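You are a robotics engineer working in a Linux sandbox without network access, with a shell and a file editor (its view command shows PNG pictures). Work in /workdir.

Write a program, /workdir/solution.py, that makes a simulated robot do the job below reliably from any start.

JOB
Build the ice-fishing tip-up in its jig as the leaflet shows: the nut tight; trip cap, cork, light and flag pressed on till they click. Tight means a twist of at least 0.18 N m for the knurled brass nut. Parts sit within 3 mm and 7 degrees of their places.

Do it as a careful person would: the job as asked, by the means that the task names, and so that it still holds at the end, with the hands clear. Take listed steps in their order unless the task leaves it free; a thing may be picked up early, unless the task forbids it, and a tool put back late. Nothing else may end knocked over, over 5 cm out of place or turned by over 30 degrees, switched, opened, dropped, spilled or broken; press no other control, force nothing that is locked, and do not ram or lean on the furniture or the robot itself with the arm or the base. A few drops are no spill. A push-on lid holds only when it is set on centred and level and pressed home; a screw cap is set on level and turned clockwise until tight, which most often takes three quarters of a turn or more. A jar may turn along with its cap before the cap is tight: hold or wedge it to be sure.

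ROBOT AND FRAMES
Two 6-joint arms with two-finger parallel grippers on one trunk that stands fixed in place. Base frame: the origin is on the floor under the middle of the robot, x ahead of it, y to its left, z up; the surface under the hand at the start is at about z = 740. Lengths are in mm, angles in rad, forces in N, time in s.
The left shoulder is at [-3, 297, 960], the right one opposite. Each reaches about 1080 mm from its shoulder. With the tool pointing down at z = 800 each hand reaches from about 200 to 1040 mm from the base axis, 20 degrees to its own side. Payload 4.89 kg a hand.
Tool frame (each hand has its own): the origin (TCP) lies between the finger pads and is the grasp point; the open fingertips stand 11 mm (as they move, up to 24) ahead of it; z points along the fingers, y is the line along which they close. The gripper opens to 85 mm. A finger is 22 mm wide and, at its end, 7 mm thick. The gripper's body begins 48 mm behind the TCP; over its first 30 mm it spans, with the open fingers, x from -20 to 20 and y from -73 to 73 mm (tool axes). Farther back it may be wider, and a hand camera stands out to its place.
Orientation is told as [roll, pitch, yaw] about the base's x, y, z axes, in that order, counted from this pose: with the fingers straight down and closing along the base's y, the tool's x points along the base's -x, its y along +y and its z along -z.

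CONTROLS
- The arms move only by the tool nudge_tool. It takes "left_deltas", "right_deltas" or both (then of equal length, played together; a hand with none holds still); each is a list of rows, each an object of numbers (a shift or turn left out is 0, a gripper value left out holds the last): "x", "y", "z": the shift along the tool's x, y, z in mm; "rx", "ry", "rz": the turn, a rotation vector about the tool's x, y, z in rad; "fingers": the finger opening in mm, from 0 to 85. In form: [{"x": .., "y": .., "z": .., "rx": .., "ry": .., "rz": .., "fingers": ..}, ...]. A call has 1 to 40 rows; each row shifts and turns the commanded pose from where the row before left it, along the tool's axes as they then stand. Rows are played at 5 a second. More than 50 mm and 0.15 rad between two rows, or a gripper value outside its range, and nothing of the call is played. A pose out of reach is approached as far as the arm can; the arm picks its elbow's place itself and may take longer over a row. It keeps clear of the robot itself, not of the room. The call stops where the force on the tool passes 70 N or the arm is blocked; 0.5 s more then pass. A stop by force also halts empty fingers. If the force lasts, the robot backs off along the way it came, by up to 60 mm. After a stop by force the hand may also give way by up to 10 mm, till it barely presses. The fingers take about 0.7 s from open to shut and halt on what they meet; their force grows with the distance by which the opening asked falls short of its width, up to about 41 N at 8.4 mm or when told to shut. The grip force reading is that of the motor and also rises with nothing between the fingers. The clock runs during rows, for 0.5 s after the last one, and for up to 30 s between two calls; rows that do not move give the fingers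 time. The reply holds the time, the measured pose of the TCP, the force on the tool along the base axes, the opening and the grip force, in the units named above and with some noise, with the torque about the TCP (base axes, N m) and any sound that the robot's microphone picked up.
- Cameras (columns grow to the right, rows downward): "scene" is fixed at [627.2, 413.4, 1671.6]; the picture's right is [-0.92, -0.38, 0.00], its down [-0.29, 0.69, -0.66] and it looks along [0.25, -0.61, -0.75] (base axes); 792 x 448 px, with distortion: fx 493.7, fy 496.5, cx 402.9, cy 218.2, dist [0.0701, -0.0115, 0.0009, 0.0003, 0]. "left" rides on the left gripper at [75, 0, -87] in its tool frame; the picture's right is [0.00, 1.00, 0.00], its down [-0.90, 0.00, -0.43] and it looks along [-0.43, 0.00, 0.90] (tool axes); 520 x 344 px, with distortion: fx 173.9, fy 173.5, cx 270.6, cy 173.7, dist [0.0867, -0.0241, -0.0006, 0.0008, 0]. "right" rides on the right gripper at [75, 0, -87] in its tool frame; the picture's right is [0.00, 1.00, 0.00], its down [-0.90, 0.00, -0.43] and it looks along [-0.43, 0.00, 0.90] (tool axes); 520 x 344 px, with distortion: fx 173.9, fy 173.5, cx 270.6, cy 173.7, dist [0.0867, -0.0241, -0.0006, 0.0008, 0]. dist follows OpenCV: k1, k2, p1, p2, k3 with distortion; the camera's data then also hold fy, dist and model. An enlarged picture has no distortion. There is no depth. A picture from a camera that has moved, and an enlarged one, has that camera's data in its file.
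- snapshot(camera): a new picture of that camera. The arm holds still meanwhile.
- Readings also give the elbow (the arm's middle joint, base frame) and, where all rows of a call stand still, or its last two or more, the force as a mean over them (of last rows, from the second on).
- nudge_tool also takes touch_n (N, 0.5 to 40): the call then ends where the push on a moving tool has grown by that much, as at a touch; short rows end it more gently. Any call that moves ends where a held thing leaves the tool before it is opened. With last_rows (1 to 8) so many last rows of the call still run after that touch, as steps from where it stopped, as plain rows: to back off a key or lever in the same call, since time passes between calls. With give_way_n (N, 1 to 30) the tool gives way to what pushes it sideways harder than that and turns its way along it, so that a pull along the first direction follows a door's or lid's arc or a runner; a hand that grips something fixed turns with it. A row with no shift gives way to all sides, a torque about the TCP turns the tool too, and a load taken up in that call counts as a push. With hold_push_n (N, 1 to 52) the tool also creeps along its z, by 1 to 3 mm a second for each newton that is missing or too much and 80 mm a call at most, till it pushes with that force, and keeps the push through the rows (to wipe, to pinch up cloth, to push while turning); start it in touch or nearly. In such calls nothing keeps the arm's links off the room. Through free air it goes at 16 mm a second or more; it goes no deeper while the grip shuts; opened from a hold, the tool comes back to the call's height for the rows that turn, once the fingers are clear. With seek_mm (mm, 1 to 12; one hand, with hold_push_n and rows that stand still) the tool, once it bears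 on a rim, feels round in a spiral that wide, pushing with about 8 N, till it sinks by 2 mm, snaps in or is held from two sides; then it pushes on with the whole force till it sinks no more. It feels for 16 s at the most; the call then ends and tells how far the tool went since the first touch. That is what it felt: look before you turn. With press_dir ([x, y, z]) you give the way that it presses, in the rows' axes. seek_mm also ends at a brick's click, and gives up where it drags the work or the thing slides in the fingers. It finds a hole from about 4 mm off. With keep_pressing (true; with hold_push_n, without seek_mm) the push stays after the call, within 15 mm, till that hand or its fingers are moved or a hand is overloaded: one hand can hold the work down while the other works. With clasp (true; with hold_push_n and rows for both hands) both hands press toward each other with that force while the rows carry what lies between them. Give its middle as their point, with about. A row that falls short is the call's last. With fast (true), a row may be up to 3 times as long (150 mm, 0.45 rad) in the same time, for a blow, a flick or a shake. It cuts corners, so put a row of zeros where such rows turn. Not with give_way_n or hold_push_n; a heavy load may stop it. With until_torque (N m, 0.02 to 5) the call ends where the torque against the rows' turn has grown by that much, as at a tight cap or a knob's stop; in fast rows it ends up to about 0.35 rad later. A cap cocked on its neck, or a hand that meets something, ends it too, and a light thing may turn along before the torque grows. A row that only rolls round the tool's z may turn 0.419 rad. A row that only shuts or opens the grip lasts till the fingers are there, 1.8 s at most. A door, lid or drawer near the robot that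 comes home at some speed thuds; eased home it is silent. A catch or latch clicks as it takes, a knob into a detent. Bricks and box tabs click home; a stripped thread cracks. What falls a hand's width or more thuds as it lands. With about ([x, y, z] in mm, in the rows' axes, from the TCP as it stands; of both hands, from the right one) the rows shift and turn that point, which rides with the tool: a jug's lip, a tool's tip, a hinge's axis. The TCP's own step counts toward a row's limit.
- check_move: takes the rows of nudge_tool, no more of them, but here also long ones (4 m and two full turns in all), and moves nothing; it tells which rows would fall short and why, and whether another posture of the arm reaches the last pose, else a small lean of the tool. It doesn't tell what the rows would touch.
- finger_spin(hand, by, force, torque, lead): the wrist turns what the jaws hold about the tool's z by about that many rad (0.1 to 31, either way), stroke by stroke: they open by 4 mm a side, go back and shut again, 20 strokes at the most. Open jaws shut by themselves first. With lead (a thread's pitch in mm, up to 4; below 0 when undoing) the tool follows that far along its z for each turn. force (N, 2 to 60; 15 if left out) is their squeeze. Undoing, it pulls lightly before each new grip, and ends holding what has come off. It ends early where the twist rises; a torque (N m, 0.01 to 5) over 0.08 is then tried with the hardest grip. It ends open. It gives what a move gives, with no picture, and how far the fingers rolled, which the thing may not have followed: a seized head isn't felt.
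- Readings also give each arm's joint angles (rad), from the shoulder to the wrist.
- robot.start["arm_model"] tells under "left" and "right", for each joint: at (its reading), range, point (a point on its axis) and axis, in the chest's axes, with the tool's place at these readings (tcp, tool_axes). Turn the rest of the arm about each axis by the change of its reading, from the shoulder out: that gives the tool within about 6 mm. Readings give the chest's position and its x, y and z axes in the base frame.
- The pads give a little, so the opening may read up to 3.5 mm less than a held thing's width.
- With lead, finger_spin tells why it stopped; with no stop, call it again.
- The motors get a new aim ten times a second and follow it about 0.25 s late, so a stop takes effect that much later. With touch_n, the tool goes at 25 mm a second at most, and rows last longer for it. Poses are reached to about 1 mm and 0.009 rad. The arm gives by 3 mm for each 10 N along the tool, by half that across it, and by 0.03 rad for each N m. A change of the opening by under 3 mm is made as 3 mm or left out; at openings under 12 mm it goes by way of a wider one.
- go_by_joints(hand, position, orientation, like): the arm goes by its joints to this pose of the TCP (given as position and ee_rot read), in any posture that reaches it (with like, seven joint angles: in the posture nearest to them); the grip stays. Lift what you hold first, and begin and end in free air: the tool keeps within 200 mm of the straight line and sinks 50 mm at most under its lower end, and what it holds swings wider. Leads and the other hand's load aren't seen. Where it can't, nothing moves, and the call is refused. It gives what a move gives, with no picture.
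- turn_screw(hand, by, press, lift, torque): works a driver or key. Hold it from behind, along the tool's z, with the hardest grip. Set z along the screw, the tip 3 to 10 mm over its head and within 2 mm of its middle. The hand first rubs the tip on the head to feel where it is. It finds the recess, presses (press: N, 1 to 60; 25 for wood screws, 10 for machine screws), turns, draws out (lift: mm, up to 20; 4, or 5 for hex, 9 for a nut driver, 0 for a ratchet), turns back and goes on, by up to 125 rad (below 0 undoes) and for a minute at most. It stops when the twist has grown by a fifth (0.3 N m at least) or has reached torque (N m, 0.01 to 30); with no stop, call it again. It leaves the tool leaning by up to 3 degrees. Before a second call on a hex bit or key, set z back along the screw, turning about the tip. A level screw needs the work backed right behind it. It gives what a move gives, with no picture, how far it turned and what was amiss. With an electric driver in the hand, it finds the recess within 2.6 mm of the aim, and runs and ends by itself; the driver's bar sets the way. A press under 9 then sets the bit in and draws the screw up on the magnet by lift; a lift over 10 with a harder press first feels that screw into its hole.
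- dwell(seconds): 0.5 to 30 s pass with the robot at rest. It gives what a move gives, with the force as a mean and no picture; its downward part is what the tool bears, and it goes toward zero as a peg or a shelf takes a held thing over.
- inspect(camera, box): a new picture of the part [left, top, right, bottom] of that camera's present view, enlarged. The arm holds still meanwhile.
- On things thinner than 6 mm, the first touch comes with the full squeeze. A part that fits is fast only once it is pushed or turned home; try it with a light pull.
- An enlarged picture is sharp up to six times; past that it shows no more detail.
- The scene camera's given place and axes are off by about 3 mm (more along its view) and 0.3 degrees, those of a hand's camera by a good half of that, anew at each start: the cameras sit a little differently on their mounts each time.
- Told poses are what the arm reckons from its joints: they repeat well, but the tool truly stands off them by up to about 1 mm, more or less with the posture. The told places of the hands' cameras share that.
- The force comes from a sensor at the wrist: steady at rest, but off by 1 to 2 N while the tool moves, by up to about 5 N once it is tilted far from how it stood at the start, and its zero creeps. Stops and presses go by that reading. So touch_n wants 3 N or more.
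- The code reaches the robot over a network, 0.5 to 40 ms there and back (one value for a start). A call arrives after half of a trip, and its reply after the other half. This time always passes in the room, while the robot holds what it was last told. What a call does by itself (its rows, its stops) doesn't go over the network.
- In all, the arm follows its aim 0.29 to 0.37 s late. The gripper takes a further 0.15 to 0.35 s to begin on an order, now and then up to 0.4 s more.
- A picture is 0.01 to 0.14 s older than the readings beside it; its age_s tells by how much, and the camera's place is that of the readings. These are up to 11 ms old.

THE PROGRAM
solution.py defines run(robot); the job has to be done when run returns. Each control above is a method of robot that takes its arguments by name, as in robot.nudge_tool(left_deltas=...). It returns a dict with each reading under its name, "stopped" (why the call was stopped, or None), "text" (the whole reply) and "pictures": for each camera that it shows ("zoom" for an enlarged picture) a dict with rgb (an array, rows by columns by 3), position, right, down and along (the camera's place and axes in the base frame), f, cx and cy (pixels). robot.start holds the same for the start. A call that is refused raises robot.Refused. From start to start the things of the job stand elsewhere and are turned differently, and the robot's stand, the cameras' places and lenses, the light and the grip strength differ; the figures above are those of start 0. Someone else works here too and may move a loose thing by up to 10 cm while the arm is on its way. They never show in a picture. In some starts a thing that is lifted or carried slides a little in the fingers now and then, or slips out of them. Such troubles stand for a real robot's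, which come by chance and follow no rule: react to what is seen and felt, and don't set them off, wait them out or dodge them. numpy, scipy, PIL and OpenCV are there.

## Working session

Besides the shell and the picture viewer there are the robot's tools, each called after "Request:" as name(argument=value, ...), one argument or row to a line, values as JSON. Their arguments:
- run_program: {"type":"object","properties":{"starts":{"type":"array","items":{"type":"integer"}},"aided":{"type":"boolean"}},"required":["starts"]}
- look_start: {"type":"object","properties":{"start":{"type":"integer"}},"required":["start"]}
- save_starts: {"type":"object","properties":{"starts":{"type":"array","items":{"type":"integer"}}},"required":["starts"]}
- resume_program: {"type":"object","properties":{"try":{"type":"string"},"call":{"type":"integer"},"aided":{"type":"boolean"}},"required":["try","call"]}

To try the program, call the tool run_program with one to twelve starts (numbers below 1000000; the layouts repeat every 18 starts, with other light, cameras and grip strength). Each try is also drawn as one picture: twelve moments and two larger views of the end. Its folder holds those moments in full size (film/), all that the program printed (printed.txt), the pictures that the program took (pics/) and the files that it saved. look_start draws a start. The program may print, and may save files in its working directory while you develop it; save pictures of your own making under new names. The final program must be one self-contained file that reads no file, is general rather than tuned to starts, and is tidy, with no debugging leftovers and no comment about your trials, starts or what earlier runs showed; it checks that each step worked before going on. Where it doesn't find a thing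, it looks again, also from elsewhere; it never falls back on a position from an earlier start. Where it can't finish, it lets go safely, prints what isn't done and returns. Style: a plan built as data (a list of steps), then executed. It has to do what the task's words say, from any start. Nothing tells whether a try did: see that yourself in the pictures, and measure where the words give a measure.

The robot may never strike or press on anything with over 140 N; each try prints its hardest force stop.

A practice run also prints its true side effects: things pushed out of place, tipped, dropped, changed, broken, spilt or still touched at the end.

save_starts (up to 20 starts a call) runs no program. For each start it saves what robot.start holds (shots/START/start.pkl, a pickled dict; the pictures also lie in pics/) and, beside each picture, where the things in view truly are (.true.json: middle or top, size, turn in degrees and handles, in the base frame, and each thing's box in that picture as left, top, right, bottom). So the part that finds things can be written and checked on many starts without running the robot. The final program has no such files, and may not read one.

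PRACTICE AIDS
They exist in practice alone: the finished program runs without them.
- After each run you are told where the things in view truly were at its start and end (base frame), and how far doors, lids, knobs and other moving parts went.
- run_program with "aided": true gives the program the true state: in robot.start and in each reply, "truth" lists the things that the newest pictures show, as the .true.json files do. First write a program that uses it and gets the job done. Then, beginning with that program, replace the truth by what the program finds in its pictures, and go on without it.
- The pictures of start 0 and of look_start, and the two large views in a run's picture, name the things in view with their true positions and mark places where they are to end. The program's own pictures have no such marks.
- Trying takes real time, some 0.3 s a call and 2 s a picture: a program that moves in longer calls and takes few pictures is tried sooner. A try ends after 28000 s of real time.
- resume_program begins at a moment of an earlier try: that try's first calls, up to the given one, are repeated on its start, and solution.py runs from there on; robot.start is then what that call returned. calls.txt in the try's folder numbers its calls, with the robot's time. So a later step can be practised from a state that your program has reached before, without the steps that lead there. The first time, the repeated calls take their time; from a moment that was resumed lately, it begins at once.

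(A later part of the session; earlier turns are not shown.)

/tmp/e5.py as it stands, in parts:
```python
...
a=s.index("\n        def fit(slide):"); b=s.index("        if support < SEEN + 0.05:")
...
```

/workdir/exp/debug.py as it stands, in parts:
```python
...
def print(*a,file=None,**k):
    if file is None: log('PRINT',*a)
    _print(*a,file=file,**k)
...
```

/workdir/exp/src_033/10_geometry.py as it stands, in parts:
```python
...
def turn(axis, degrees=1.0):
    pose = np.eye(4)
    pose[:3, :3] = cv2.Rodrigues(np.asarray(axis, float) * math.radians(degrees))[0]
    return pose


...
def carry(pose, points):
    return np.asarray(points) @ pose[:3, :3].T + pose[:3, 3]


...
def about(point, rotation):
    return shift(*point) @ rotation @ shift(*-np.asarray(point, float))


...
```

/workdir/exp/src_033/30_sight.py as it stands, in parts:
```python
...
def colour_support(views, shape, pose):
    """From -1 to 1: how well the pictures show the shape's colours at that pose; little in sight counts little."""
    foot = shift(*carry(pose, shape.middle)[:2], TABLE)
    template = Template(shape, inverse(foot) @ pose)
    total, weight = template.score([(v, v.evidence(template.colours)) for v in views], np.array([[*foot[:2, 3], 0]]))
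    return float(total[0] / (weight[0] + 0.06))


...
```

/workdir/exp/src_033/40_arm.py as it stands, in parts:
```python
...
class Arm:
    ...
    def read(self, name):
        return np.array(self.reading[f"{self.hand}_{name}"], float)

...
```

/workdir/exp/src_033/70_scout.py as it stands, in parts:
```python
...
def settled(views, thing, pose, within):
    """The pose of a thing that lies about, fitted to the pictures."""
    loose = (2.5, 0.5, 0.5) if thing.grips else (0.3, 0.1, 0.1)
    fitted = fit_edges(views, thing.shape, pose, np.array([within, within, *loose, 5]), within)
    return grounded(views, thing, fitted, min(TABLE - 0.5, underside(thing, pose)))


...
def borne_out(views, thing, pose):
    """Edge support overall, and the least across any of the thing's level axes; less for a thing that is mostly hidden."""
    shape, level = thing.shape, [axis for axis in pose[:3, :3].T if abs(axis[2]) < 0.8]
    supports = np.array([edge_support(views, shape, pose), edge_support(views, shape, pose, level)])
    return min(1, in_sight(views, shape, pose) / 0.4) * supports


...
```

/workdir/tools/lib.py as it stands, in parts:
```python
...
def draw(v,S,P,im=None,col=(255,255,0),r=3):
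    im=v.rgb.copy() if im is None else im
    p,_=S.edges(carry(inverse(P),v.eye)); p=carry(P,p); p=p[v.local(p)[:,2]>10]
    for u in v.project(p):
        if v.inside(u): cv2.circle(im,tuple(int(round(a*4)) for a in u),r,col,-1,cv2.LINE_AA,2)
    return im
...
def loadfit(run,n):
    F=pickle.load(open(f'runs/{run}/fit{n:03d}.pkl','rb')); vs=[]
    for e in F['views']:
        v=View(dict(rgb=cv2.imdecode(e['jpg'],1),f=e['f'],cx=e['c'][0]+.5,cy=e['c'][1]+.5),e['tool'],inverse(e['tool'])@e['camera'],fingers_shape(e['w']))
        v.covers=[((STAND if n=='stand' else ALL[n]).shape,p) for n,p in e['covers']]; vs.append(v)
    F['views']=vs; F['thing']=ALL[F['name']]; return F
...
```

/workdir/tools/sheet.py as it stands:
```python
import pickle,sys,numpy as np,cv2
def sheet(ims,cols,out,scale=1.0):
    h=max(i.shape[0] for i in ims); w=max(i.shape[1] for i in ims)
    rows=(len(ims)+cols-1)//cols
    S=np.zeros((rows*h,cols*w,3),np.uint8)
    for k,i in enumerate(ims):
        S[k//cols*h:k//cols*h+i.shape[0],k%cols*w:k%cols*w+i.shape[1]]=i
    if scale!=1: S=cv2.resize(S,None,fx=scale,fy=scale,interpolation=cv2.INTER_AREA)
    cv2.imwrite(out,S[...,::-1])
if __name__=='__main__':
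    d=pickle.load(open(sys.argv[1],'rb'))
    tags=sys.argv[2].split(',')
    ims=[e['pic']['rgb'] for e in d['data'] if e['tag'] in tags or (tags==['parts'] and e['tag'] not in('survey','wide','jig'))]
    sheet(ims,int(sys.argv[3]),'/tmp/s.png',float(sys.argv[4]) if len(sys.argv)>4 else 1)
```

```bash
cd /workdir; grep -n "up" exp/debug.py | head; cat > /tmp/f39.py <<'E'
exec(open('tools/lib.py').read())
F=loadfit('033_start14',39); print(F.keys()); print(F.get('truth')); P=F['pose'] if 'pose' in F else None
for k,v in F.items():
    if k not in('views',): print(k, v if not isinstance(v,np.ndarray) else np.round(v,2))
E
python /tmp/f39.py
```

```text
2:np.set_printoptions(precision=2,suppress=True,linewidth=200)
25:    for u in v.project(p): cv2.circle(im,tuple(int(round(a*4)) for a in u),r,col,-1,cv2.LINE_AA,2)
32:    log(f"FIT {NPIC[0]} {who} {t.name.split()[-1]} moved {np.round(d,1)} {np.round(a,1)} edge {edge_support(views,shape,out):.2f}/{edge_support(views,shape,out,list(axes.T)):.2f} at {np.round(out[:3,3],1)}", '' if not tr or 'centre' not in tr else f"err {np.round(carry(out,shape.middle)-tr['centre'],1)}"+(f" yaw {heading(out[:3,0]):.1f}/{tr.get('yaw')}" if who in('seat','hole') and t.period else ''),note)
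56:around(Scout,'close_looks',None,lambda b,m,r,*a:LAST.update(views=r))
57:around(Handler,'hand_view',None,lambda b,m,r,*a:LAST.update(views=r))
59:around(Scout,'examine',None,lambda b,m,r,t,g:record('confirm',t,r[2],g[0],r[1],note=f'n{len(g)} score {r[0]:.2f} up {np.round(r[1][2,:3],1)}'))
76:    log('spot',thing.name,r,'' if P is None else f"q {quality(views,thing.shape,P):.2f} at {np.round(P[:3,3])} up {np.round(P[2,:3],1)} {'' if not tr else np.round(carry(P,thing.shape.middle)-tr['centre'],1)}",f'[{time.time()-T0:.0f}s]')
dict_keys(['name', 'who', 'pose', 'out', 'axes', 'views', 'thing'])
None
name orange flag stick
who confirm
pose [[ -0.68   0.01   0.74 756.62]
 [ -0.74  -0.01  -0.68 -17.84]
 [ -0.    -1.     0.01 751.87]
 [  0.     0.     0.     1.  ]]
out [[ -0.68   0.01   0.74 756.71]
 [ -0.74  -0.01  -0.68 -18.12]
 [ -0.    -1.     0.02 751.64]
 [  0.     0.     0.     1.  ]]
axes [[1. 0. 0.]
 [0. 1. 0.]
 [0. 0. 1.]]
thing Thing(name='orange flag stick', shape=<__main__.Shape object at 0x7f325f3776b0>, rests=(Rest(tipped=array([[1., 0., 0., 0.],
       [0., 1., 0., 0.],
       [0., 0., 1., 0.],
       [0., 0., 0., 1.]]), period=360.0, lift=0.0), Rest(tipped=array([[ 1.,  0.,  0.,  0.],
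       [ 0.,  0., -1.,  0.],
       [ 0.,  1.,  0.,  0.],
       [ 0.,  0.,  0.,  1.]]), period=360.0, lift=0.0), Rest(tipped=array([[ 1.,  0.,  0.,  0.],
       [ 0.,  0.,  1.,  0.],
       [ 0., -1.,  0.,  0.],
       [ 0.,  0.,  0.,  1.]]), period=360.0, lift=0.0), Rest(tipped=array([[ 1.,  0.,  0.,  0.],
       [ 0., -1., -0.,  0.],
       [ 0.,  0., -1.,  0.],
       [ 0.,  0.,  0.,  1.]]), period=360.0, lift=0.0)), grips=(Grip(frame=array([[  1.,   0.,   0., -27.],
       [  0.,   1.,   0.,   0.],
       [  0.,   0.,   1.,  10.],
       [  0.,   0.,   0.,   1.]]), width=22.0, builds=True, skew=None), Grip(frame=array([[ 1.,  0.,  0., 27.],
       [ 0.,  1.,  0.,  0.],
       [ 0.,  0.,  1., 10.],
       [ 0.,  0.,  0.,  1.]]), width=22.0, builds=True, skew=None), Grip(frame=array([[  1.,   0.,   0., -60.],
       [  0.,   1.,   0.,   0.],
       [  0.,   0.,   1.,  10.],
       [  0.,   0.,   0.,   1.]]), width=22.0, builds=False, skew=None), Grip(frame=array([[ 1.,  0.,  0., 60.],
       [ 0.,  1.,  0.,  0.],
       [ 0.,  0.,  1., 10.],
       [ 0.,  0.,  0.,  1.]]), width=22.0, builds=False, skew=None), Grip(frame=array([[  1.,   0.,   0., -90.],
       [  0.,   1.,   0.,   0.],
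       [  0.,   0.,   1.,  10.],
       [  0.,   0.,   0.,   1.]]), width=22.0, builds=False, skew=None), Grip(frame=array([[ 1.,  0.,  0., 90.],
       [ 0.,  1.,  0.,  0.],
       [ 0.,  0.,  1., 10.],
       [ 0.,  0.,  0.,  1.]]), width=22.0, builds=False, skew=None), Grip(frame=array([[  1.,   0.,   0., -27.],
       [  0.,   1.,   0.,   0.],
       [  0.,   0.,   1.,  17.],
       [  0.,   0.,   0.,   1.]]), width=22.0, builds=False, skew=array([[ 1.  ,  0.  ,  0.  ,  0.  ],
       [ 0.  ,  0.93,  0.36,  0.  ],
       [ 0.  , -0.36,  0.93,  0.  ],
       [ 0.  ,  0.  ,  0.  ,  1.  ]])), Grip(frame=array([[  1.,   0.,   0., -27.],
       [  0.,   1.,   0.,   0.],
       [  0.,   0.,   1.,  17.],
       [  0.,   0.,   0.,   1.]]), width=22.0, builds=False, skew=array([[ 1.  ,  0.  ,  0.  ,  0.  ],
       [ 0.  ,  0.97,  0.22,  0.  ],
       [ 0.  , -0.22,  0.97,  0.  ],
       [ 0.  ,  0.  ,  0.  ,  1.  ]])), Grip(frame=array([[  1.,   0.,   0., -27.],
       [  0.,   1.,   0.,   0.],
       [  0.,   0.,   1.,  17.],
       [  0.,   0.,   0.,   1.]]), width=22.0, builds=False, skew=array([[ 1.  ,  0.  ,  0.  ,  0.  ],
       [ 0.  ,  0.97, -0.22,  0.  ],
       [ 0.  ,  0.22,  0.97,  0.  ],
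       [ 0.  ,  0.  ,  0.  ,  1.  ]])), Grip(frame=array([[  1.,   0.,   0., -27.],
       [  0.,   1.,   0.,   0.],
       [  0.,   0.,   1.,  17.],
       [  0.,   0.,   0.,   1.]]), width=22.0, builds=False, skew=array([[ 1.  ,  0.  ,  0.  ,  0.  ],
       [ 0.  ,  0.93, -0.36,  0.  ],
       [ 0.  ,  0.36,  0.93,  0.  ],
       [ 0.  ,  0.  ,  0.  ,  1.  ]])), Grip(frame=array([[ 1.,  0.,  0., 27.],
       [ 0.,  1.,  0.,  0.],
       [ 0.,  0.,  1., 17.],
       [ 0.,  0.,  0.,  1.]]), width=22.0, builds=False, skew=array([[ 1.  ,  0.  ,  0.  ,  0.  ],
       [ 0.  ,  0.93,  0.36,  0.  ],
       [ 0.  , -0.36,  0.93,  0.  ],
       [ 0.  ,  0.  ,  0.  ,  1.  ]])), Grip(frame=array([[ 1.,  0.,  0., 27.],
       [ 0.,  1.,  0.,  0.],
       [ 0.,  0.,  1., 17.],
       [ 0.,  0.,  0.,  1.]]), width=22.0, builds=False, skew=array([[ 1.  ,  0.  ,  0.  ,  0.  ],
       [ 0.  ,  0.97,  0.22,  0.  ],
       [ 0.  , -0.22,  0.97,  0.  ],
       [ 0.  ,  0.  ,  0.  ,  1.  ]])), Grip(frame=array([[ 1.,  0.,  0., 27.],
       [ 0.,  1.,  0.,  0.],
       [ 0.,  0.,  1., 17.],
       [ 0.,  0.,  0.,  1.]]), width=22.0, builds=False, skew=array([[ 1.  ,  0.  ,  0.  ,  0.  ],
       [ 0.  ,  0.97, -0.22,  0.  ],
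       [ 0.  ,  0.22,  0.97,  0.  ],
       [ 0.  ,  0.  ,  0.  ,  1.  ]])), Grip(frame=array([[ 1.,  0.,  0., 27.],
       [ 0.,  1.,  0.,  0.],
       [ 0.,  0.,  1., 17.],
       [ 0.,  0.,  0.,  1.]]), width=22.0, builds=False, skew=array([[ 1.  ,  0.  ,  0.  ,  0.  ],
       [ 0.  ,  0.93, -0.36,  0.  ],
       [ 0.  ,  0.36,  0.93,  0.  ],
       [ 0.  ,  0.  ,  0.  ,  1.  ]])), Grip(frame=array([[  1.,   0.,   0., -60.],
       [  0.,   1.,   0.,   0.],
       [  0.,   0.,   1.,  17.],
       [  0.,   0.,   0.,   1.]]), width=22.0, builds=False, skew=array([[ 1.  ,  0.  ,  0.  ,  0.  ],
       [ 0.  ,  0.93,  0.36,  0.  ],
       [ 0.  , -0.36,  0.93,  0.  ],
       [ 0.  ,  0.  ,  0.  ,  1.  ]])), Grip(frame=array([[  1.,   0.,   0., -60.],
       [  0.,   1.,   0.,   0.],
       [  0.,   0.,   1.,  17.],
       [  0.,   0.,   0.,   1.]]), width=22.0, builds=False, skew=array([[ 1.  ,  0.  ,  0.  ,  0.  ],
       [ 0.  ,  0.97,  0.22,  0.  ],
       [ 0.  , -0.22,  0.97,  0.  ],
       [ 0.  ,  0.  ,  0.  ,  1.  ]])), Grip(frame=array([[  1.,   0.,   0., -60.],
       [  0.,   1.,   0.,   0.],
       [  0.,   0.,   1.,  17.],
       [  0.,   0.,   0.,   1.]]), width=22.0, builds=False, skew=array([[ 1.  ,  0.  ,  0.  ,  0.  ],
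       [ 0.  ,  0.97, -0.22,  0.  ],
       [ 0.  ,  0.22,  0.97,  0.  ],
       [ 0.  ,  0.  ,  0.  ,  1.  ]])), Grip(frame=array([[  1.,   0.,   0., -60.],
       [  0.,   1.,   0.,   0.],
       [  0.,   0.,   1.,  17.],
       [  0.,   0.,   0.,   1.]]), width=22.0, builds=False, skew=array([[ 1.  ,  0.  ,  0.  ,  0.  ],
       [ 0.  ,  0.93, -0.36,  0.  ],
       [ 0.  ,  0.36,  0.93,  0.  ],
       [ 0.  ,  0.  ,  0.  ,  1.  ]])), Grip(frame=array([[ 1.,  0.,  0., 60.],
       [ 0.,  1.,  0.,  0.],
       [ 0.,  0.,  1., 17.],
       [ 0.,  0.,  0.,  1.]]), width=22.0, builds=False, skew=array([[ 1.  ,  0.  ,  0.  ,  0.  ],
       [ 0.  ,  0.93,  0.36,  0.  ],
       [ 0.  , -0.36,  0.93,  0.  ],
       [ 0.  ,  0.  ,  0.  ,  1.  ]])), Grip(frame=array([[ 1.,  0.,  0., 60.],
       [ 0.,  1.,  0.,  0.],
       [ 0.,  0.,  1., 17.],
       [ 0.,  0.,  0.,  1.]]), width=22.0, builds=False, skew=array([[ 1.  ,  0.  ,  0.  ,  0.  ],
       [ 0.  ,  0.97,  0.22,  0.  ],
       [ 0.  , -0.22,  0.97,  0.  ],
       [ 0.  ,  0.  ,  0.  ,  1.  ]])), Grip(frame=array([[ 1.,  0.,  0., 60.],
       [ 0.,  1.,  0.,  0.],
       [ 0.,  0.,  1., 17.],
       [ 0.,  0.,  0.,  1.]]), width=22.0, builds=False, skew=array([[ 1.  ,  0.  ,  0.  ,  0.  ],
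       [ 0.  ,  0.97, -0.22,  0.  ],
       [ 0.  ,  0.22,  0.97,  0.  ],
       [ 0.  ,  0.  ,  0.  ,  1.  ]])), Grip(frame=array([[ 1.,  0.,  0., 60.],
       [ 0.,  1.,  0.,  0.],
       [ 0.,  0.,  1., 17.],
       [ 0.,  0.,  0.,  1.]]), width=22.0, builds=False, skew=array([[ 1.  ,  0.  ,  0.  ,  0.  ],
       [ 0.  ,  0.93, -0.36,  0.  ],
       [ 0.  ,  0.36,  0.93,  0.  ],
       [ 0.  ,  0.  ,  0.  ,  1.  ]])), Grip(frame=array([[  1.,   0.,   0., -90.],
       [  0.,   1.,   0.,   0.],
       [  0.,   0.,   1.,  17.],
       [  0.,   0.,   0.,   1.]]), width=22.0, builds=False, skew=array([[ 1.  ,  0.  ,  0.  ,  0.  ],
       [ 0.  ,  0.93,  0.36,  0.  ],
       [ 0.  , -0.36,  0.93,  0.  ],
       [ 0.  ,  0.  ,  0.  ,  1.  ]])), Grip(frame=array([[  1.,   0.,   0., -90.],
       [  0.,   1.,   0.,   0.],
       [  0.,   0.,   1.,  17.],
       [  0.,   0.,   0.,   1.]]), width=22.0, builds=False, skew=array([[ 1.  ,  0.  ,  0.  ,  0.  ],
       [ 0.  ,  0.97,  0.22,  0.  ],
       [ 0.  , -0.22,  0.97,  0.  ],
       [ 0.  ,  0.  ,  0.  ,  1.  ]])), Grip(frame=array([[  1.,   0.,   0., -90.],
       [  0.,   1.,   0.,   0.],
       [  0.,   0.,   1.,  17.],
       [  0.,   0.,   0.,   1.]]), width=22.0, builds=False, skew=array([[ 1.  ,  0.  ,  0.  ,  0.  ],
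       [ 0.  ,  0.97, -0.22,  0.  ],
       [ 0.  ,  0.22,  0.97,  0.  ],
       [ 0.  ,  0.  ,  0.  ,  1.  ]])), Grip(frame=array([[  1.,   0.,   0., -90.],
       [  0.,   1.,   0.,   0.],
       [  0.,   0.,   1.,  17.],
       [  0.,   0.,   0.,   1.]]), width=22.0, builds=False, skew=array([[ 1.  ,  0.  ,  0.  ,  0.  ],
       [ 0.  ,  0.93, -0.36,  0.  ],
       [ 0.  ,  0.36,  0.93,  0.  ],
       [ 0.  ,  0.  ,  0.  ,  1.  ]])), Grip(frame=array([[ 1.,  0.,  0., 90.],
       [ 0.,  1.,  0.,  0.],
       [ 0.,  0.,  1., 17.],
       [ 0.,  0.,  0.,  1.]]), width=22.0, builds=False, skew=array([[ 1.  ,  0.  ,  0.  ,  0.  ],
       [ 0.  ,  0.93,  0.36,  0.  ],
       [ 0.  , -0.36,  0.93,  0.  ],
       [ 0.  ,  0.  ,  0.  ,  1.  ]])), Grip(frame=array([[ 1.,  0.,  0., 90.],
       [ 0.,  1.,  0.,  0.],
       [ 0.,  0.,  1., 17.],
       [ 0.,  0.,  0.,  1.]]), width=22.0, builds=False, skew=array([[ 1.  ,  0.  ,  0.  ,  0.  ],
       [ 0.  ,  0.97,  0.22,  0.  ],
       [ 0.  , -0.22,  0.97,  0.  ],
       [ 0.  ,  0.  ,  0.  ,  1.  ]])), Grip(frame=array([[ 1.,  0.,  0., 90.],
       [ 0.,  1.,  0.,  0.],
       [ 0.,  0.,  1., 17.],
       [ 0.,  0.,  0.,  1.]]), width=22.0, builds=False, skew=array([[ 1.  ,  0.  ,  0.  ,  0.  ],
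       [ 0.  ,  0.97, -0.22,  0.  ],
       [ 0.  ,  0.22,  0.97,  0.  ],
       [ 0.  ,  0.  ,  0.  ,  1.  ]])), Grip(frame=array([[ 1.,  0.,  0., 90.],
       [ 0.,  1.,  0.,  0.],
       [ 0.,  0.,  1., 17.],
       [ 0.,  0.,  0.,  1.]]), width=22.0, builds=False, skew=array([[ 1.  ,  0.  ,  0.  ,  0.  ],
       [ 0.  ,  0.93, -0.36,  0.  ],
       [ 0.  ,  0.36,  0.93,  0.  ],
       [ 0.  ,  0.  ,  0.  ,  1.  ]])), Grip(frame=array([[  1.,   0.,   0., -27.],
       [  0.,   1.,   0.,   0.],
       [  0.,   0.,   1.,   1.],
       [  0.,   0.,   0.,   1.]]), width=22.0, builds=False, skew=None), Grip(frame=array([[ 1.,  0.,  0., 27.],
       [ 0.,  1.,  0.,  0.],
       [ 0.,  0.,  1.,  1.],
       [ 0.,  0.,  0.,  1.]]), width=22.0, builds=False, skew=None), Grip(frame=array([[  1.,   0.,   0., -60.],
       [  0.,   1.,   0.,   0.],
       [  0.,   0.,   1.,   1.],
       [  0.,   0.,   0.,   1.]]), width=22.0, builds=False, skew=None), Grip(frame=array([[ 1.,  0.,  0., 60.],
       [ 0.,  1.,  0.,  0.],
       [ 0.,  0.,  1.,  1.],
       [ 0.,  0.,  0.,  1.]]), width=22.0, builds=False, skew=None), Grip(frame=array([[  1.,   0.,   0., -90.],
       [  0.,   1.,   0.,   0.],
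       [  0.,   0.,   1.,   1.],
       [  0.,   0.,   0.,   1.]]), width=22.0, builds=False, skew=None), Grip(frame=array([[ 1.,  0.,  0., 90.],
       [ 0.,  1.,  0.,  0.],
       [ 0.,  0.,  1.,  1.],
       [ 0.,  0.,  0.,  1.]]), width=22.0, builds=False, skew=None), Grip(frame=array([[  1.,   0.,   0., -27.],
       [  0.,   0.,  -1.,  -8.],
       [  0.,   1.,   0.,  10.],
       [  0.,   0.,   0.,   1.]]), width=20.0, builds=False, skew=None), Grip(frame=array([[  1.,   0.,   0., -27.],
       [  0.,   0.,  -1.,   8.],
       [  0.,   1.,   0.,  10.],
       [  0.,   0.,   0.,   1.]]), width=20.0, builds=False, skew=None), Grip(frame=array([[ 1.,  0.,  0., 27.],
       [ 0.,  0., -1., -8.],
       [ 0.,  1.,  0., 10.],
       [ 0.,  0.,  0.,  1.]]), width=20.0, builds=False, skew=None), Grip(frame=array([[ 1.,  0.,  0., 27.],
       [ 0.,  0., -1.,  8.],
       [ 0.,  1.,  0., 10.],
       [ 0.,  0.,  0.,  1.]]), width=20.0, builds=False, skew=None), Grip(frame=array([[  1.,   0.,   0., -60.],
       [  0.,   0.,  -1.,  -8.],
       [  0.,   1.,   0.,  10.],
       [  0.,   0.,   0.,   1.]]), width=20.0, builds=False, skew=None), Grip(frame=array([[  1.,   0.,   0., -60.],
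       [  0.,   0.,  -1.,   8.],
       [  0.,   1.,   0.,  10.],
       [  0.,   0.,   0.,   1.]]), width=20.0, builds=False, skew=None), Grip(frame=array([[ 1.,  0.,  0., 60.],
       [ 0.,  0., -1., -8.],
       [ 0.,  1.,  0., 10.],
       [ 0.,  0.,  0.,  1.]]), width=20.0, builds=False, skew=None), Grip(frame=array([[ 1.,  0.,  0., 60.],
       [ 0.,  0., -1.,  8.],
       [ 0.,  1.,  0., 10.],
       [ 0.,  0.,  0.,  1.]]), width=20.0, builds=False, skew=None), Grip(frame=array([[  1.,   0.,   0., -90.],
       [  0.,   0.,  -1.,  -8.],
       [  0.,   1.,   0.,  10.],
       [  0.,   0.,   0.,   1.]]), width=20.0, builds=False, skew=None), Grip(frame=array([[  1.,   0.,   0., -90.],
       [  0.,   0.,  -1.,   8.],
       [  0.,   1.,   0.,  10.],
       [  0.,   0.,   0.,   1.]]), width=20.0, builds=False, skew=None), Grip(frame=array([[ 1.,  0.,  0., 90.],
       [ 0.,  0., -1., -8.],
       [ 0.,  1.,  0., 10.],
       [ 0.,  0.,  0.,  1.]]), width=20.0, builds=False, skew=None), Grip(frame=array([[ 1.,  0.,  0., 90.],
       [ 0.,  0., -1.,  8.],
       [ 0.,  1.,  0., 10.],
       [ 0.,  0.,  0.,  1.]]), width=20.0, builds=False, skew=None)), period=360, reversible=False, leanings=(Rest(tipped=array([[ 1.  ,  0.  ,  0.  ,  0.  ],
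       [ 0.  ,  0.81,  0.59,  0.  ],
       [ 0.  , -0.59,  0.81,  0.  ],
       [ 0.  ,  0.  ,  0.  ,  1.  ]]), period=360.0, lift=0.0), Rest(tipped=array([[ 1.  ,  0.  ,  0.  ,  0.  ],
       [ 0.  ,  0.81, -0.59,  0.  ],
       [ 0.  ,  0.59,  0.81,  0.  ],
       [ 0.  ,  0.  ,  0.  ,  1.  ]]), period=360.0, lift=0.0), Rest(tipped=array([[ 1.  ,  0.  ,  0.  ,  0.  ],
       [ 0.  , -0.59,  0.81,  0.  ],
       [ 0.  , -0.81, -0.59,  0.  ],
       [ 0.  ,  0.  ,  0.  ,  1.  ]]), period=360.0, lift=0.0), Rest(tipped=array([[ 1.  ,  0.  ,  0.  ,  0.  ],
       [ 0.  , -0.59, -0.81,  0.  ],
       [ 0.  ,  0.81, -0.59,  0.  ],
       [ 0.  ,  0.  ,  0.  ,  1.  ]]), period=360.0, lift=0.0)))
```

```bash
cd /workdir; cat src/30_sight.py
```

```text
# ---------------------------------------------------------------------------
# Sight: match the shapes to pictures, first by colour and then by edges.
# ---------------------------------------------------------------------------

# Colours from lit to shaded: log lightness, log red / green and log green / blue, less those of the mat.
SWATCHES = {
    "mat": [(0.15, 0.02, -0.02), (-0.6, -0.05, 0.06)],
    "black": [(-0.25, 0.21, -0.17), (-1.1, 0.2, -0.1), (-2.2, 0.15, 0.15), (-1.5, 0.55, 0.1)],
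    "brass": [(0.38, 0.31, 0.05), (-0.1, 0.42, 0.5), (-0.7, 0.53, 1.4)],
    "green": [(0.1, -0.25, 0.3), (-0.1, -0.6, 0.42), (-0.5, -1.0, 0.65), (-1.3, -0.5, 0.8)],
    "orange": [(0.3, 0.55, 0.03), (0.0, 0.85, 0.05), (-0.5, 0.88, 0.65), (-0.8, 0.93, 1.4)],
    "pale": [(0.48, 0.3, 0.0), (0.2, 0.37, 0.06), (-0.3, 0.4, 0.22)],
    "paper": [(0.65, 0.23, -0.13), (0.15, 0.29, -0.06), (-0.5, 0.33, 0.03), (-1.2, 0.42, 0.2)],
    "red": [(0.08, 0.8, -0.13), (-0.25, 1.25, -0.06), (-0.85, 1.65, 0.22)],
    "steel": [(0.55, 0.2, -0.17), (0.0, 0.22, -0.15), (-0.4, 0.42, 0.15)],
    "umber": [(0.1, 0.42, 0.02), (-0.8, 0.58, 0.34), (-1.3, 0.68, 0.65)],
    "white": [(0.65, 0.23, -0.13), (0.15, 0.25, -0.08), (-0.3, 0.27, -0.03)],
    "wood": [(0.25, 0.57, 0.03), (-0.2, 0.72, 0.29), (-0.6, 0.82, 0.65), (-1.0, 0.9, 1.3)],
}
SWATCH_SPREAD = np.array([0.3, 0.13, 0.13], np.float32)
COLOURS = list(SWATCHES)


def bilinear(image, uv):
    return cv2.remap(image, uv.astype(np.float32), None, cv2.INTER_LINEAR, borderMode=cv2.BORDER_REPLICATE)


@lru_cache(maxsize=None)
def likeness_table():
    """How much each tint of a 64-step cube is like each colour, from 0 to 1."""
    cube = np.stack(np.meshgrid(*[np.arange(64, dtype=np.float32)] * 3, indexing="ij"), axis=-1).reshape(-1, 3)
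    tints = (cube * (0.06, 0.05, 0.05) + (-2.5, -1.3, -0.9)) / SWATCH_SPREAD
    slack = 1 + 0.8 * np.clip(-0.5 - tints[:, 0] * SWATCH_SPREAD[0], 0, 1.5)
    table = []
    for colour, swatches in SWATCHES.items():
        nodes = np.array(swatches) / SWATCH_SPREAD
        squares = [((tints - a - np.outer(np.clip((tints - a) @ (b - a) / ((b - a) @ (b - a)), 0, 1), b - a)) ** 2).sum(axis=1)
                   for a, b in zip(nodes, nodes[1:])]
        table.append(1 / (1 + (np.minimum.reduce(squares) / (1 if colour == "mat" else slack ** 2)) ** 2))
    table = np.array(table, np.float32)
    table[1:] *= 1 - table[0]
    return table


class View:
    """One undistorted picture from the hand; covers are (shape, pose) pairs that may stand in front."""

    def __init__(self, picture, tool, mount, fingers):
        self.rgb, self.focal = picture["rgb"], picture["f"]
        self.centre = np.array([picture["cx"], picture["cy"]]) - 0.5
        self.size = np.array(self.rgb.shape[1::-1])
        self.tool, self.camera = tool, tool @ mount
        self.fingers, self.covers = (fingers, tool), []

    @property
    def eye(self):
        return self.camera[:3, 3]

    def local(self, points):
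        return (points - self.eye) @ self.camera[:3, :3]

    def project(self, points):
        local = self.local(points)
        return local[..., :2] / np.maximum(local[..., 2:], 1.0) * self.focal + self.centre

    def inside(self, uv, border=1):
        return ((uv >= border) & (uv <= self.size - 1 - border)).all(axis=-1)

    def sees(self, points, border=1):
        seen = self.inside(self.project(points), border)
        for shape, pose in [self.fingers] + self.covers:
            back = inverse(pose)
            seen[seen] = ~shape.hides(carry(back, points[seen]), carry(back, self.eye))
        return seen

    @cached_property
    def smooth(self):
        """A picture in which equal contrasts count alike in light and shade."""
        return cv2.GaussianBlur(np.log(self.rgb.astype(np.float32) + 40), (0, 0), 1.0)

    @cached_property
    def tints(self):
        """Each pixel's place in the likeness table; the mat serves as the grey card."""
        red, green, blue = cv2.split(np.log(cv2.GaussianBlur(self.rgb, (0, 0), 0.7).astype(np.float32) + 12))
        tint = np.dstack([(red + green + blue) / 3, red - green, green - blue])
        greenish = tint[((tint > (4.0, -0.4, 0.05)) & (tint < (5.4, -0.08, 0.4))).all(axis=2)]
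        mat = (4.93, -0.19, 0.18)
        if len(greenish) > 0.04 * red.size:
            mat = np.percentile(greenish[::7, 0], 70), *np.median(greenish[::7, 1:], axis=0)
        cell = np.clip(np.rint((tint - mat - (-2.5, -1.3, -0.9)) / (0.06, 0.05, 0.05)), 0, 63).astype(np.int32)
        return cell @ np.array([4096, 64, 1], np.int32)

    def likeness(self, colour):
        return likeness_table()[COLOURS.index(colour)][self.tints]

    def accounted_for(self):
        """Pixels that show the fingers or a known thing."""
        masks = {}
        for shape, pose in [self.fingers] + self.covers:
            for solid in shape.solids:
                corners = carry(pose @ solid.pose, solid.hull())
                if (self.local(corners)[:, 2] > 10).any():
                    outline = cv2.convexHull(np.clip(self.project(corners), -2e4, 2e4).astype(np.int32))
                    colour = None if solid is STAND_SHEET else solid.colour
                    mask = masks.setdefault(colour, np.zeros(self.rgb.shape[:2], np.uint8))
                    cv2.fillConvexPoly(mask, outline, 1)
        return np.logical_or.reduce([(cv2.dilate(mask, np.ones((5, 5))) > 0) & (colour is None or self.likeness(colour) > 0.2)
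                                     for colour, mask in masks.items()])

    def evidence(self, colours):
        """For each colour and pixel, from -1 (something else) to 1 (that colour), with a rim of zeros."""
        known = self.accounted_for()
        maps = np.array([np.where(known, 0, 2 * self.likeness(colour) - 1) for colour in colours], np.float32)
        return np.pad(maps, ((0, 0), (1, 1), (1, 1)))


class Template:
    """Coloured points on the skin of a thing in a given pose, for trying at many places."""

    DIRECTIONS = np.array([Z] + [carry(turn(Z, a) @ turn(Y, slant), Z) for slant in (20, 42, 66) for a in range(0, 360, 30)])

    def __init__(self, shape, pose, count=300):
        points, normals, _ = shape.skin
        paint = np.full(len(points), "", "U8")
        for solid, local in zip(shape.solids, shape.local):
            paint[solid.distance(carry(local, points)) < 0.2] = solid.colour or ""
        shown = np.array([np.clip(normals @ d - 0.15, 0, 0.7) * ~shape.hides(points + 0.3 * normals, 1e4 * d)
                          for d in self.DIRECTIONS @ pose[:3, :3]], np.float32)
        keep = np.random.default_rng(0).permutation(np.flatnonzero((paint != "") & (shown.mean(axis=0) > 0.03)))
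        self.colours, which, sizes = np.unique(paint[keep], return_inverse=True, return_counts=True)
        rank = np.cumsum(np.eye(len(sizes))[which], axis=0)[np.arange(len(which)), which]
        order = np.argsort(rank / np.sqrt(sizes[which]))[:count]
        self.points, self.shown, self.which = carry(pose, points[keep[order]]), shown[:, keep[order]], which[order]
        self.middle = carry(pose, shape.middle)
        tops = np.flatnonzero((self.shown[0] > 0.5) & (self.which == np.argmax(sizes)))
        crowding = (np.linalg.norm(self.points[tops, None] - self.points[tops], axis=2) < 3 * shape.step).sum(axis=1)
        self.anchor = tops[np.argmax(crowding)]

    def score(self, sights, places, count=None):
        """Summed evidence, and the weight of the points that tell anything, for places (x, y, yaw in rad)."""
        points, which = self.points[:count].T.astype(np.float32), self.which[:count]
        feet = np.column_stack([places[:, :2], np.full(len(places), TABLE)])
        turns = Rotation.from_rotvec(np.outer(places[:, 2], Z)).as_matrix().reshape(-1, 3, 3)
        total, weight = np.zeros((2, len(places)))
        for view, evidence in sights:
            slack = view.focal * np.linalg.norm(points, axis=0).max() / np.maximum(view.local(feet)[:, 2:], 50)
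            near = np.flatnonzero(view.inside(view.project(feet), -slack))
            for some in np.array_split(near, 1 + len(near) * len(which) // 200_000):
                axes = (view.camera[:3, :3].T @ turns[some]).astype(np.float32)
                local = axes @ points + view.local(feet[some]).astype(np.float32)[:, :, None]
                towards = np.einsum("mi,mij->mj", view.eye - feet[some] - self.middle, turns[some])
                shown = self.shown[np.argmax(towards @ self.DIRECTIONS.T, axis=1), :count] / len(which)
                depth = np.maximum(local[:, 2], 1) / view.focal
                u, v = (np.clip(local[:, i] / depth + view.centre[i] + 1.5, 0, view.size[i] + 1).astype(int) for i in (0, 1))
                values = evidence[which, v, u]
                total[some] += (shown * values).sum(axis=1)
                weight[some] += (shown * (values != 0)).sum(axis=1)
        return total, weight


def colour_matches(views, thing, rest, area, count=4):
    """Distinct poses in an area (a convex outline) at which the thing's colours fit best."""
    template, step = Template(thing.shape, thing.laid(rest)), thing.shape.step
    sights = [(view, view.evidence(template.colours)) for view in views]
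    anchor = template.points[template.anchor]
    seeds = grid_in(area, step, TABLE + anchor[2])
    lit = np.zeros(len(seeds), bool)
    for view, evidence in sights:
        u, v = np.clip(view.project(seeds) + 1.5, 0, view.size + 1).astype(int).T
        lit |= evidence[template.which[template.anchor], v, u] > 0
    yaws = np.radians(spaced(0, rest.period, min(15, math.degrees(step / thing.shape.radius))))
    if not lit.any():
        return []
    places = np.vstack([np.column_stack([seeds[lit, :2] - carry(turn(Z, math.degrees(yaw)), anchor)[:2], np.full(lit.sum(), yaw)])
                        for yaw in yaws])
    for points, kept in ((20, 12000), (70, 3000), (None, 3000)):
        total, weight = template.score(sights, places, points)
        places = places[np.argsort(-total / np.sqrt(weight + 0.2))[:kept]]
    matches = []
    while len(places) and len(matches) < count:
        x, y, yaw = places[0]
        matches.append(shift(x, y, TABLE) @ turn(Z, math.degrees(yaw)) @ thing.laid(rest))
        turned = np.abs(np.sin((places[:, 2] - yaw) * 180 / max(rest.period, 1))) > 0.2
        places = places[turned | (np.hypot(places[:, 0] - x, places[:, 1] - y) > max(12, 0.2 * thing.shape.radius))]
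    return matches


def colour_support(views, shape, pose):
    """From -1 to 1: how well the pictures show the shape's colours at that pose; little in sight counts little."""
    foot = shift(*carry(pose, shape.middle)[:2], TABLE)
    template = Template(shape, inverse(foot) @ pose)
    total, weight = template.score([(v, v.evidence(template.colours)) for v in views], np.array([[*foot[:2, 3], 0]]))
    return float(total[0] / (weight[0] + 0.06))


def mat_outline(views, centre, radius):
    """Convex outline of the work mat, as far as it lies within a radius."""
    cells = np.stack(np.meshgrid(*[np.arange(c - radius, c + radius, 8.0) for c in centre[:2]], [TABLE]), axis=-1)[:, :, 0]
    votes = np.zeros(cells.shape[:2], np.float32)
    for view in views:
        uv = view.project(cells)
        votes += view.inside(uv) * (bilinear(view.likeness("mat"), uv) > 0.7)
    green = (votes > 0) & (np.linalg.norm(cells[..., :2] - centre[:2], axis=2) < radius)
    _, labels = cv2.connectedComponents(cv2.morphologyEx(green.astype(np.uint8), cv2.MORPH_OPEN, np.ones((5, 5))))
    largest = labels == 1 + np.argmax(np.bincount(labels.ravel(), minlength=2)[1:])
    return outline_of(cells[largest]) if largest.any() else None


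def edge_matches(view, shape, pose, reach):
    """For the shape's edges: points, picture normals, distances (mm) to the picture's edges, strengths."""
    points, tangents = shape.edges(carry(inverse(pose), view.eye))
    points, tangents = carry(pose, points), tangents @ pose[:3, :3].T
    seen = view.sees(points, 3)
    points, tangents = points[seen], tangents[seen]
    if len(points) < 5:
        return None
    uv = view.project(points)
    along = unit(view.project(points + 0.1 * tangents) - uv)
    normals = along[:, ::-1] * (1, -1)
    scale = view.local(points)[:, 2] / view.focal
    span = max(2.0, reach / np.median(scale))
    pitch = max(0.5, span / 24)
    offsets = np.arange(-round(span / pitch) - 2, round(span / pitch) + 3) * pitch
    lines = uv[:, None] + offsets[:, None] * normals[:, None]
    profile = sum(bilinear(view.smooth, lines + k * along[:, None]) for k in (-1.5, 0, 1.5)) / 3
    slope = np.linalg.norm(profile[:, 2:] - profile[:, :-2], axis=2) / min(2 * pitch, 3)
    left, middle, right = slope[:, :-2], slope[:, 1:-1], slope[:, 2:]
    offsets = offsets[2:-2]
    merit = np.where((middle >= left) & (middle > right), np.sqrt(middle), 0) * np.exp(-(offsets / span) ** 2)
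    at = np.arange(len(points)), merit.argmax(axis=1)
    bend = np.minimum(left[at] - 2 * middle[at] + right[at], -1e-9)
    found = offsets[at[1]] + pitch * np.clip((left[at] - right[at]) / (2 * bend), -0.5, 0.5)
    strength = np.where(merit[at] > 0, np.clip((middle[at] - 0.012) / 0.06, 0, 1), 0)
    return points, normals, found * scale, strength, span * np.median(scale)


def edge_gradients(view, points, normals):
    """Direction (base frame) in which moving each point moves it along its picture normal."""
    local = view.local(points)
    return np.column_stack([normals, -(normals * local[:, :2]).sum(axis=1) / local[:, 2]]) @ view.camera[:3, :3].T


def twisted(pose, point, twist):
    return shift(*twist[:3]) @ about(point, turn(np.degrees(twist[3:6]))) @ pose


def robust_step(rows, gaps, trust, reach, stiffness, moved):
    """Least squares that lets go of stray matches and keeps near the first guess."""
    step = np.zeros(len(moved))
    for tolerance in (1.0, 0.6, 0.4, 0.3):
        weight = trust / (1 + ((gaps - rows @ step) / (tolerance * reach)) ** 2) ** 2
        step = np.linalg.solve(rows.T @ (rows * weight[:, None]) + stiffness, rows.T @ (gaps * weight) - stiffness @ moved)
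    return step


def fit_edges(views, shape, pose, give, within=4.0, axes=np.eye(3)):
    """Move a pose till the shape's edges lie on the pictures' edges.

    give tells how far it may plausibly be off along (mm) and about (degrees) the three axes.
    """
    both = np.kron(np.eye(2), axes)
    stiffness = both @ np.diag(1 / np.r_[give[:3], np.radians(give[3:])] ** 2) @ both.T
    moved = np.zeros(6)
    for reach in np.geomspace(within, 0.6, 2 + round(2.8 * math.log(within / 0.6))):
        middle = carry(pose, shape.middle)
        matches = [(v, m) for v in views if (m := edge_matches(v, shape, pose, reach))]
        if not matches:
            break
        rows, gaps, trust, spans = [], [], [], []
        for view, (points, normals, gap, strength, span) in matches:
            gradient = edge_gradients(view, points, normals)
            rows.append(np.hstack([gradient, np.cross(points - middle, gradient)]))
            gaps.append(gap)
            trust.append(strength / (0.5 + 0.5 * span) ** 2)
            spans.append(np.full(len(gap), span))
        rows, gaps, trust, spans = (np.concatenate(a) for a in (rows, gaps, trust, spans))
        step = robust_step(rows, gaps, trust, spans, stiffness, moved)
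        moved += step
        pose = twisted(pose, middle, step)
    return pose


def edge_support(views, shape, pose, ways=()):
    """Share of the shape's edges that the pictures bear out; with ways, the least share among edges across each."""
    matches = [(view, match) for view in views if (match := edge_matches(view, shape, pose, 1.0))]
    if not matches:
        return 0.0
    hits = np.concatenate([strength * (np.abs(gap) < 0.5 * span) for _, (_, _, gap, strength, span) in matches])
    gradients = np.vstack([unit(edge_gradients(view, *match[:2])) for view, match in matches])
    weights = [np.ones(len(hits))] + [(gradients @ way) ** 4 for way in ways]
    return float(min((hits @ weight + 0.5) / (weight.sum() + 1) for weight in weights))


def edge_lengths(view, shape, pose, shifts):
    """With the pose moved by each shift: the picture length of its edges in sight, and of those that lie on a contrast."""
    points, tangents = shape.edges(carry(inverse(pose), view.eye))
    stride = 1 + len(points) // 200
    points, tangents = carry(pose, points[::stride]), stride * tangents[::stride] @ pose[:3, :3].T
    along = view.project(points + tangents) - view.project(points)
    across = 1.1 * unit(along)[:, ::-1] * (1, -1) * view.focal / view.local(points)[:, 2:]
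    moved = shifts[:, None] + points
    lengths = view.sees(moved.reshape(-1, 3)).reshape(len(shifts), -1) * np.linalg.norm(along, axis=1)
    if not lengths.any():
        return np.zeros((2, len(shifts)))
    sides = [bilinear(view.smooth, view.project(moved) + side * across) for side in (-1, 1)]
    met = np.clip((np.linalg.norm(sides[0] - sides[1], axis=2) - 0.05) / 0.15, 0, 1)
    return np.array([lengths.sum(axis=1), (lengths * met).sum(axis=1)])


def seen_shift(view, shape, pose, other):
    """How far (mm) the shape's edges move in the picture between two poses."""
    points = shape.edges(carry(inverse(pose), view.eye))[0]
    before, after = carry(pose, points), carry(other, points)
    moves = (view.project(after) - view.project(before)) * view.local(before)[:, 2:] / view.focal
    return math.sqrt((moves ** 2).sum(axis=1) @ view.sees(before) / max(1, view.sees(before).sum()))


def fit_mount(views, shape, pose, mount):
    """Fit a standing thing's pose together with the camera's place on the tool; views need several wrist turns."""
    stiffness = np.diag(1 / np.r_[10, 10, 0.3, np.radians([0.05, 0.05, 3]), 2, 2, 2, np.radians([0.25] * 3)] ** 2)
    moved = np.zeros(12)
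    for reach in (5, 4, 3, 3, 2, 2, 1.5, 1.5, 1, 1, 0.7, 0.7):
        middle = carry(pose, shape.middle)
        rows, gaps, trust = [], [], []
        for view in views:
            view.camera = view.tool @ mount
            if match := edge_matches(view, shape, pose, reach):
                points, normals, gap, strength, _ = match
                gradient = edge_gradients(view, points, normals)
                own = -gradient @ view.camera[:3, :3]
                rows.append(np.hstack([gradient, np.cross(points - middle, gradient), own, np.cross(view.local(points), own)]))
                gaps.append(gap)
                trust.append(strength)
        rows, gaps, trust = (np.concatenate(a) for a in (rows, gaps, trust))
        step = robust_step(rows, gaps, trust, reach, stiffness, moved)
        moved += step
        pose, mount = twisted(pose, middle, step), mount @ shift(*step[6:9]) @ turn(np.degrees(step[9:]))
    return pose, mount
```

```bash
cd /workdir; cat > /tmp/f39.py <<'E'
exec(open('tools/lib.py').read())
F=loadfit('033_start14',39); t=F['thing']; P=F['out']; vs=F['views']
m=carry(P,t.shape.middle)
alts={'same':P,'yaw180':about(m,turn(Z,180))@P,'rollX180':P@about(t.shape.middle,turn(X,180)),'z180':P@about(t.shape.middle,turn(Z,180))}
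for k,Q in alts.items():
    Q=settled(vs,t,Q,3); print(k,np.round(borne_out(vs,t,Q),2),round(colour_support(vs,t.shape,Q),2))
ims=[draw(v,t.shape,P,r=2) for v in vs[:2]]
cv2.imwrite('/tmp/a.png',np.hstack([cv2.resize(i,(700,463)) for i in ims])[:,:,::-1])
E
python /tmp/f39.py
```

```text
same [0.74 0.66] 0.4
yaw180 [0.64 0.52] 0.14
rollX180 [0.67 0.61] 0.3
z180 [0.73 0.65] 0.36
```

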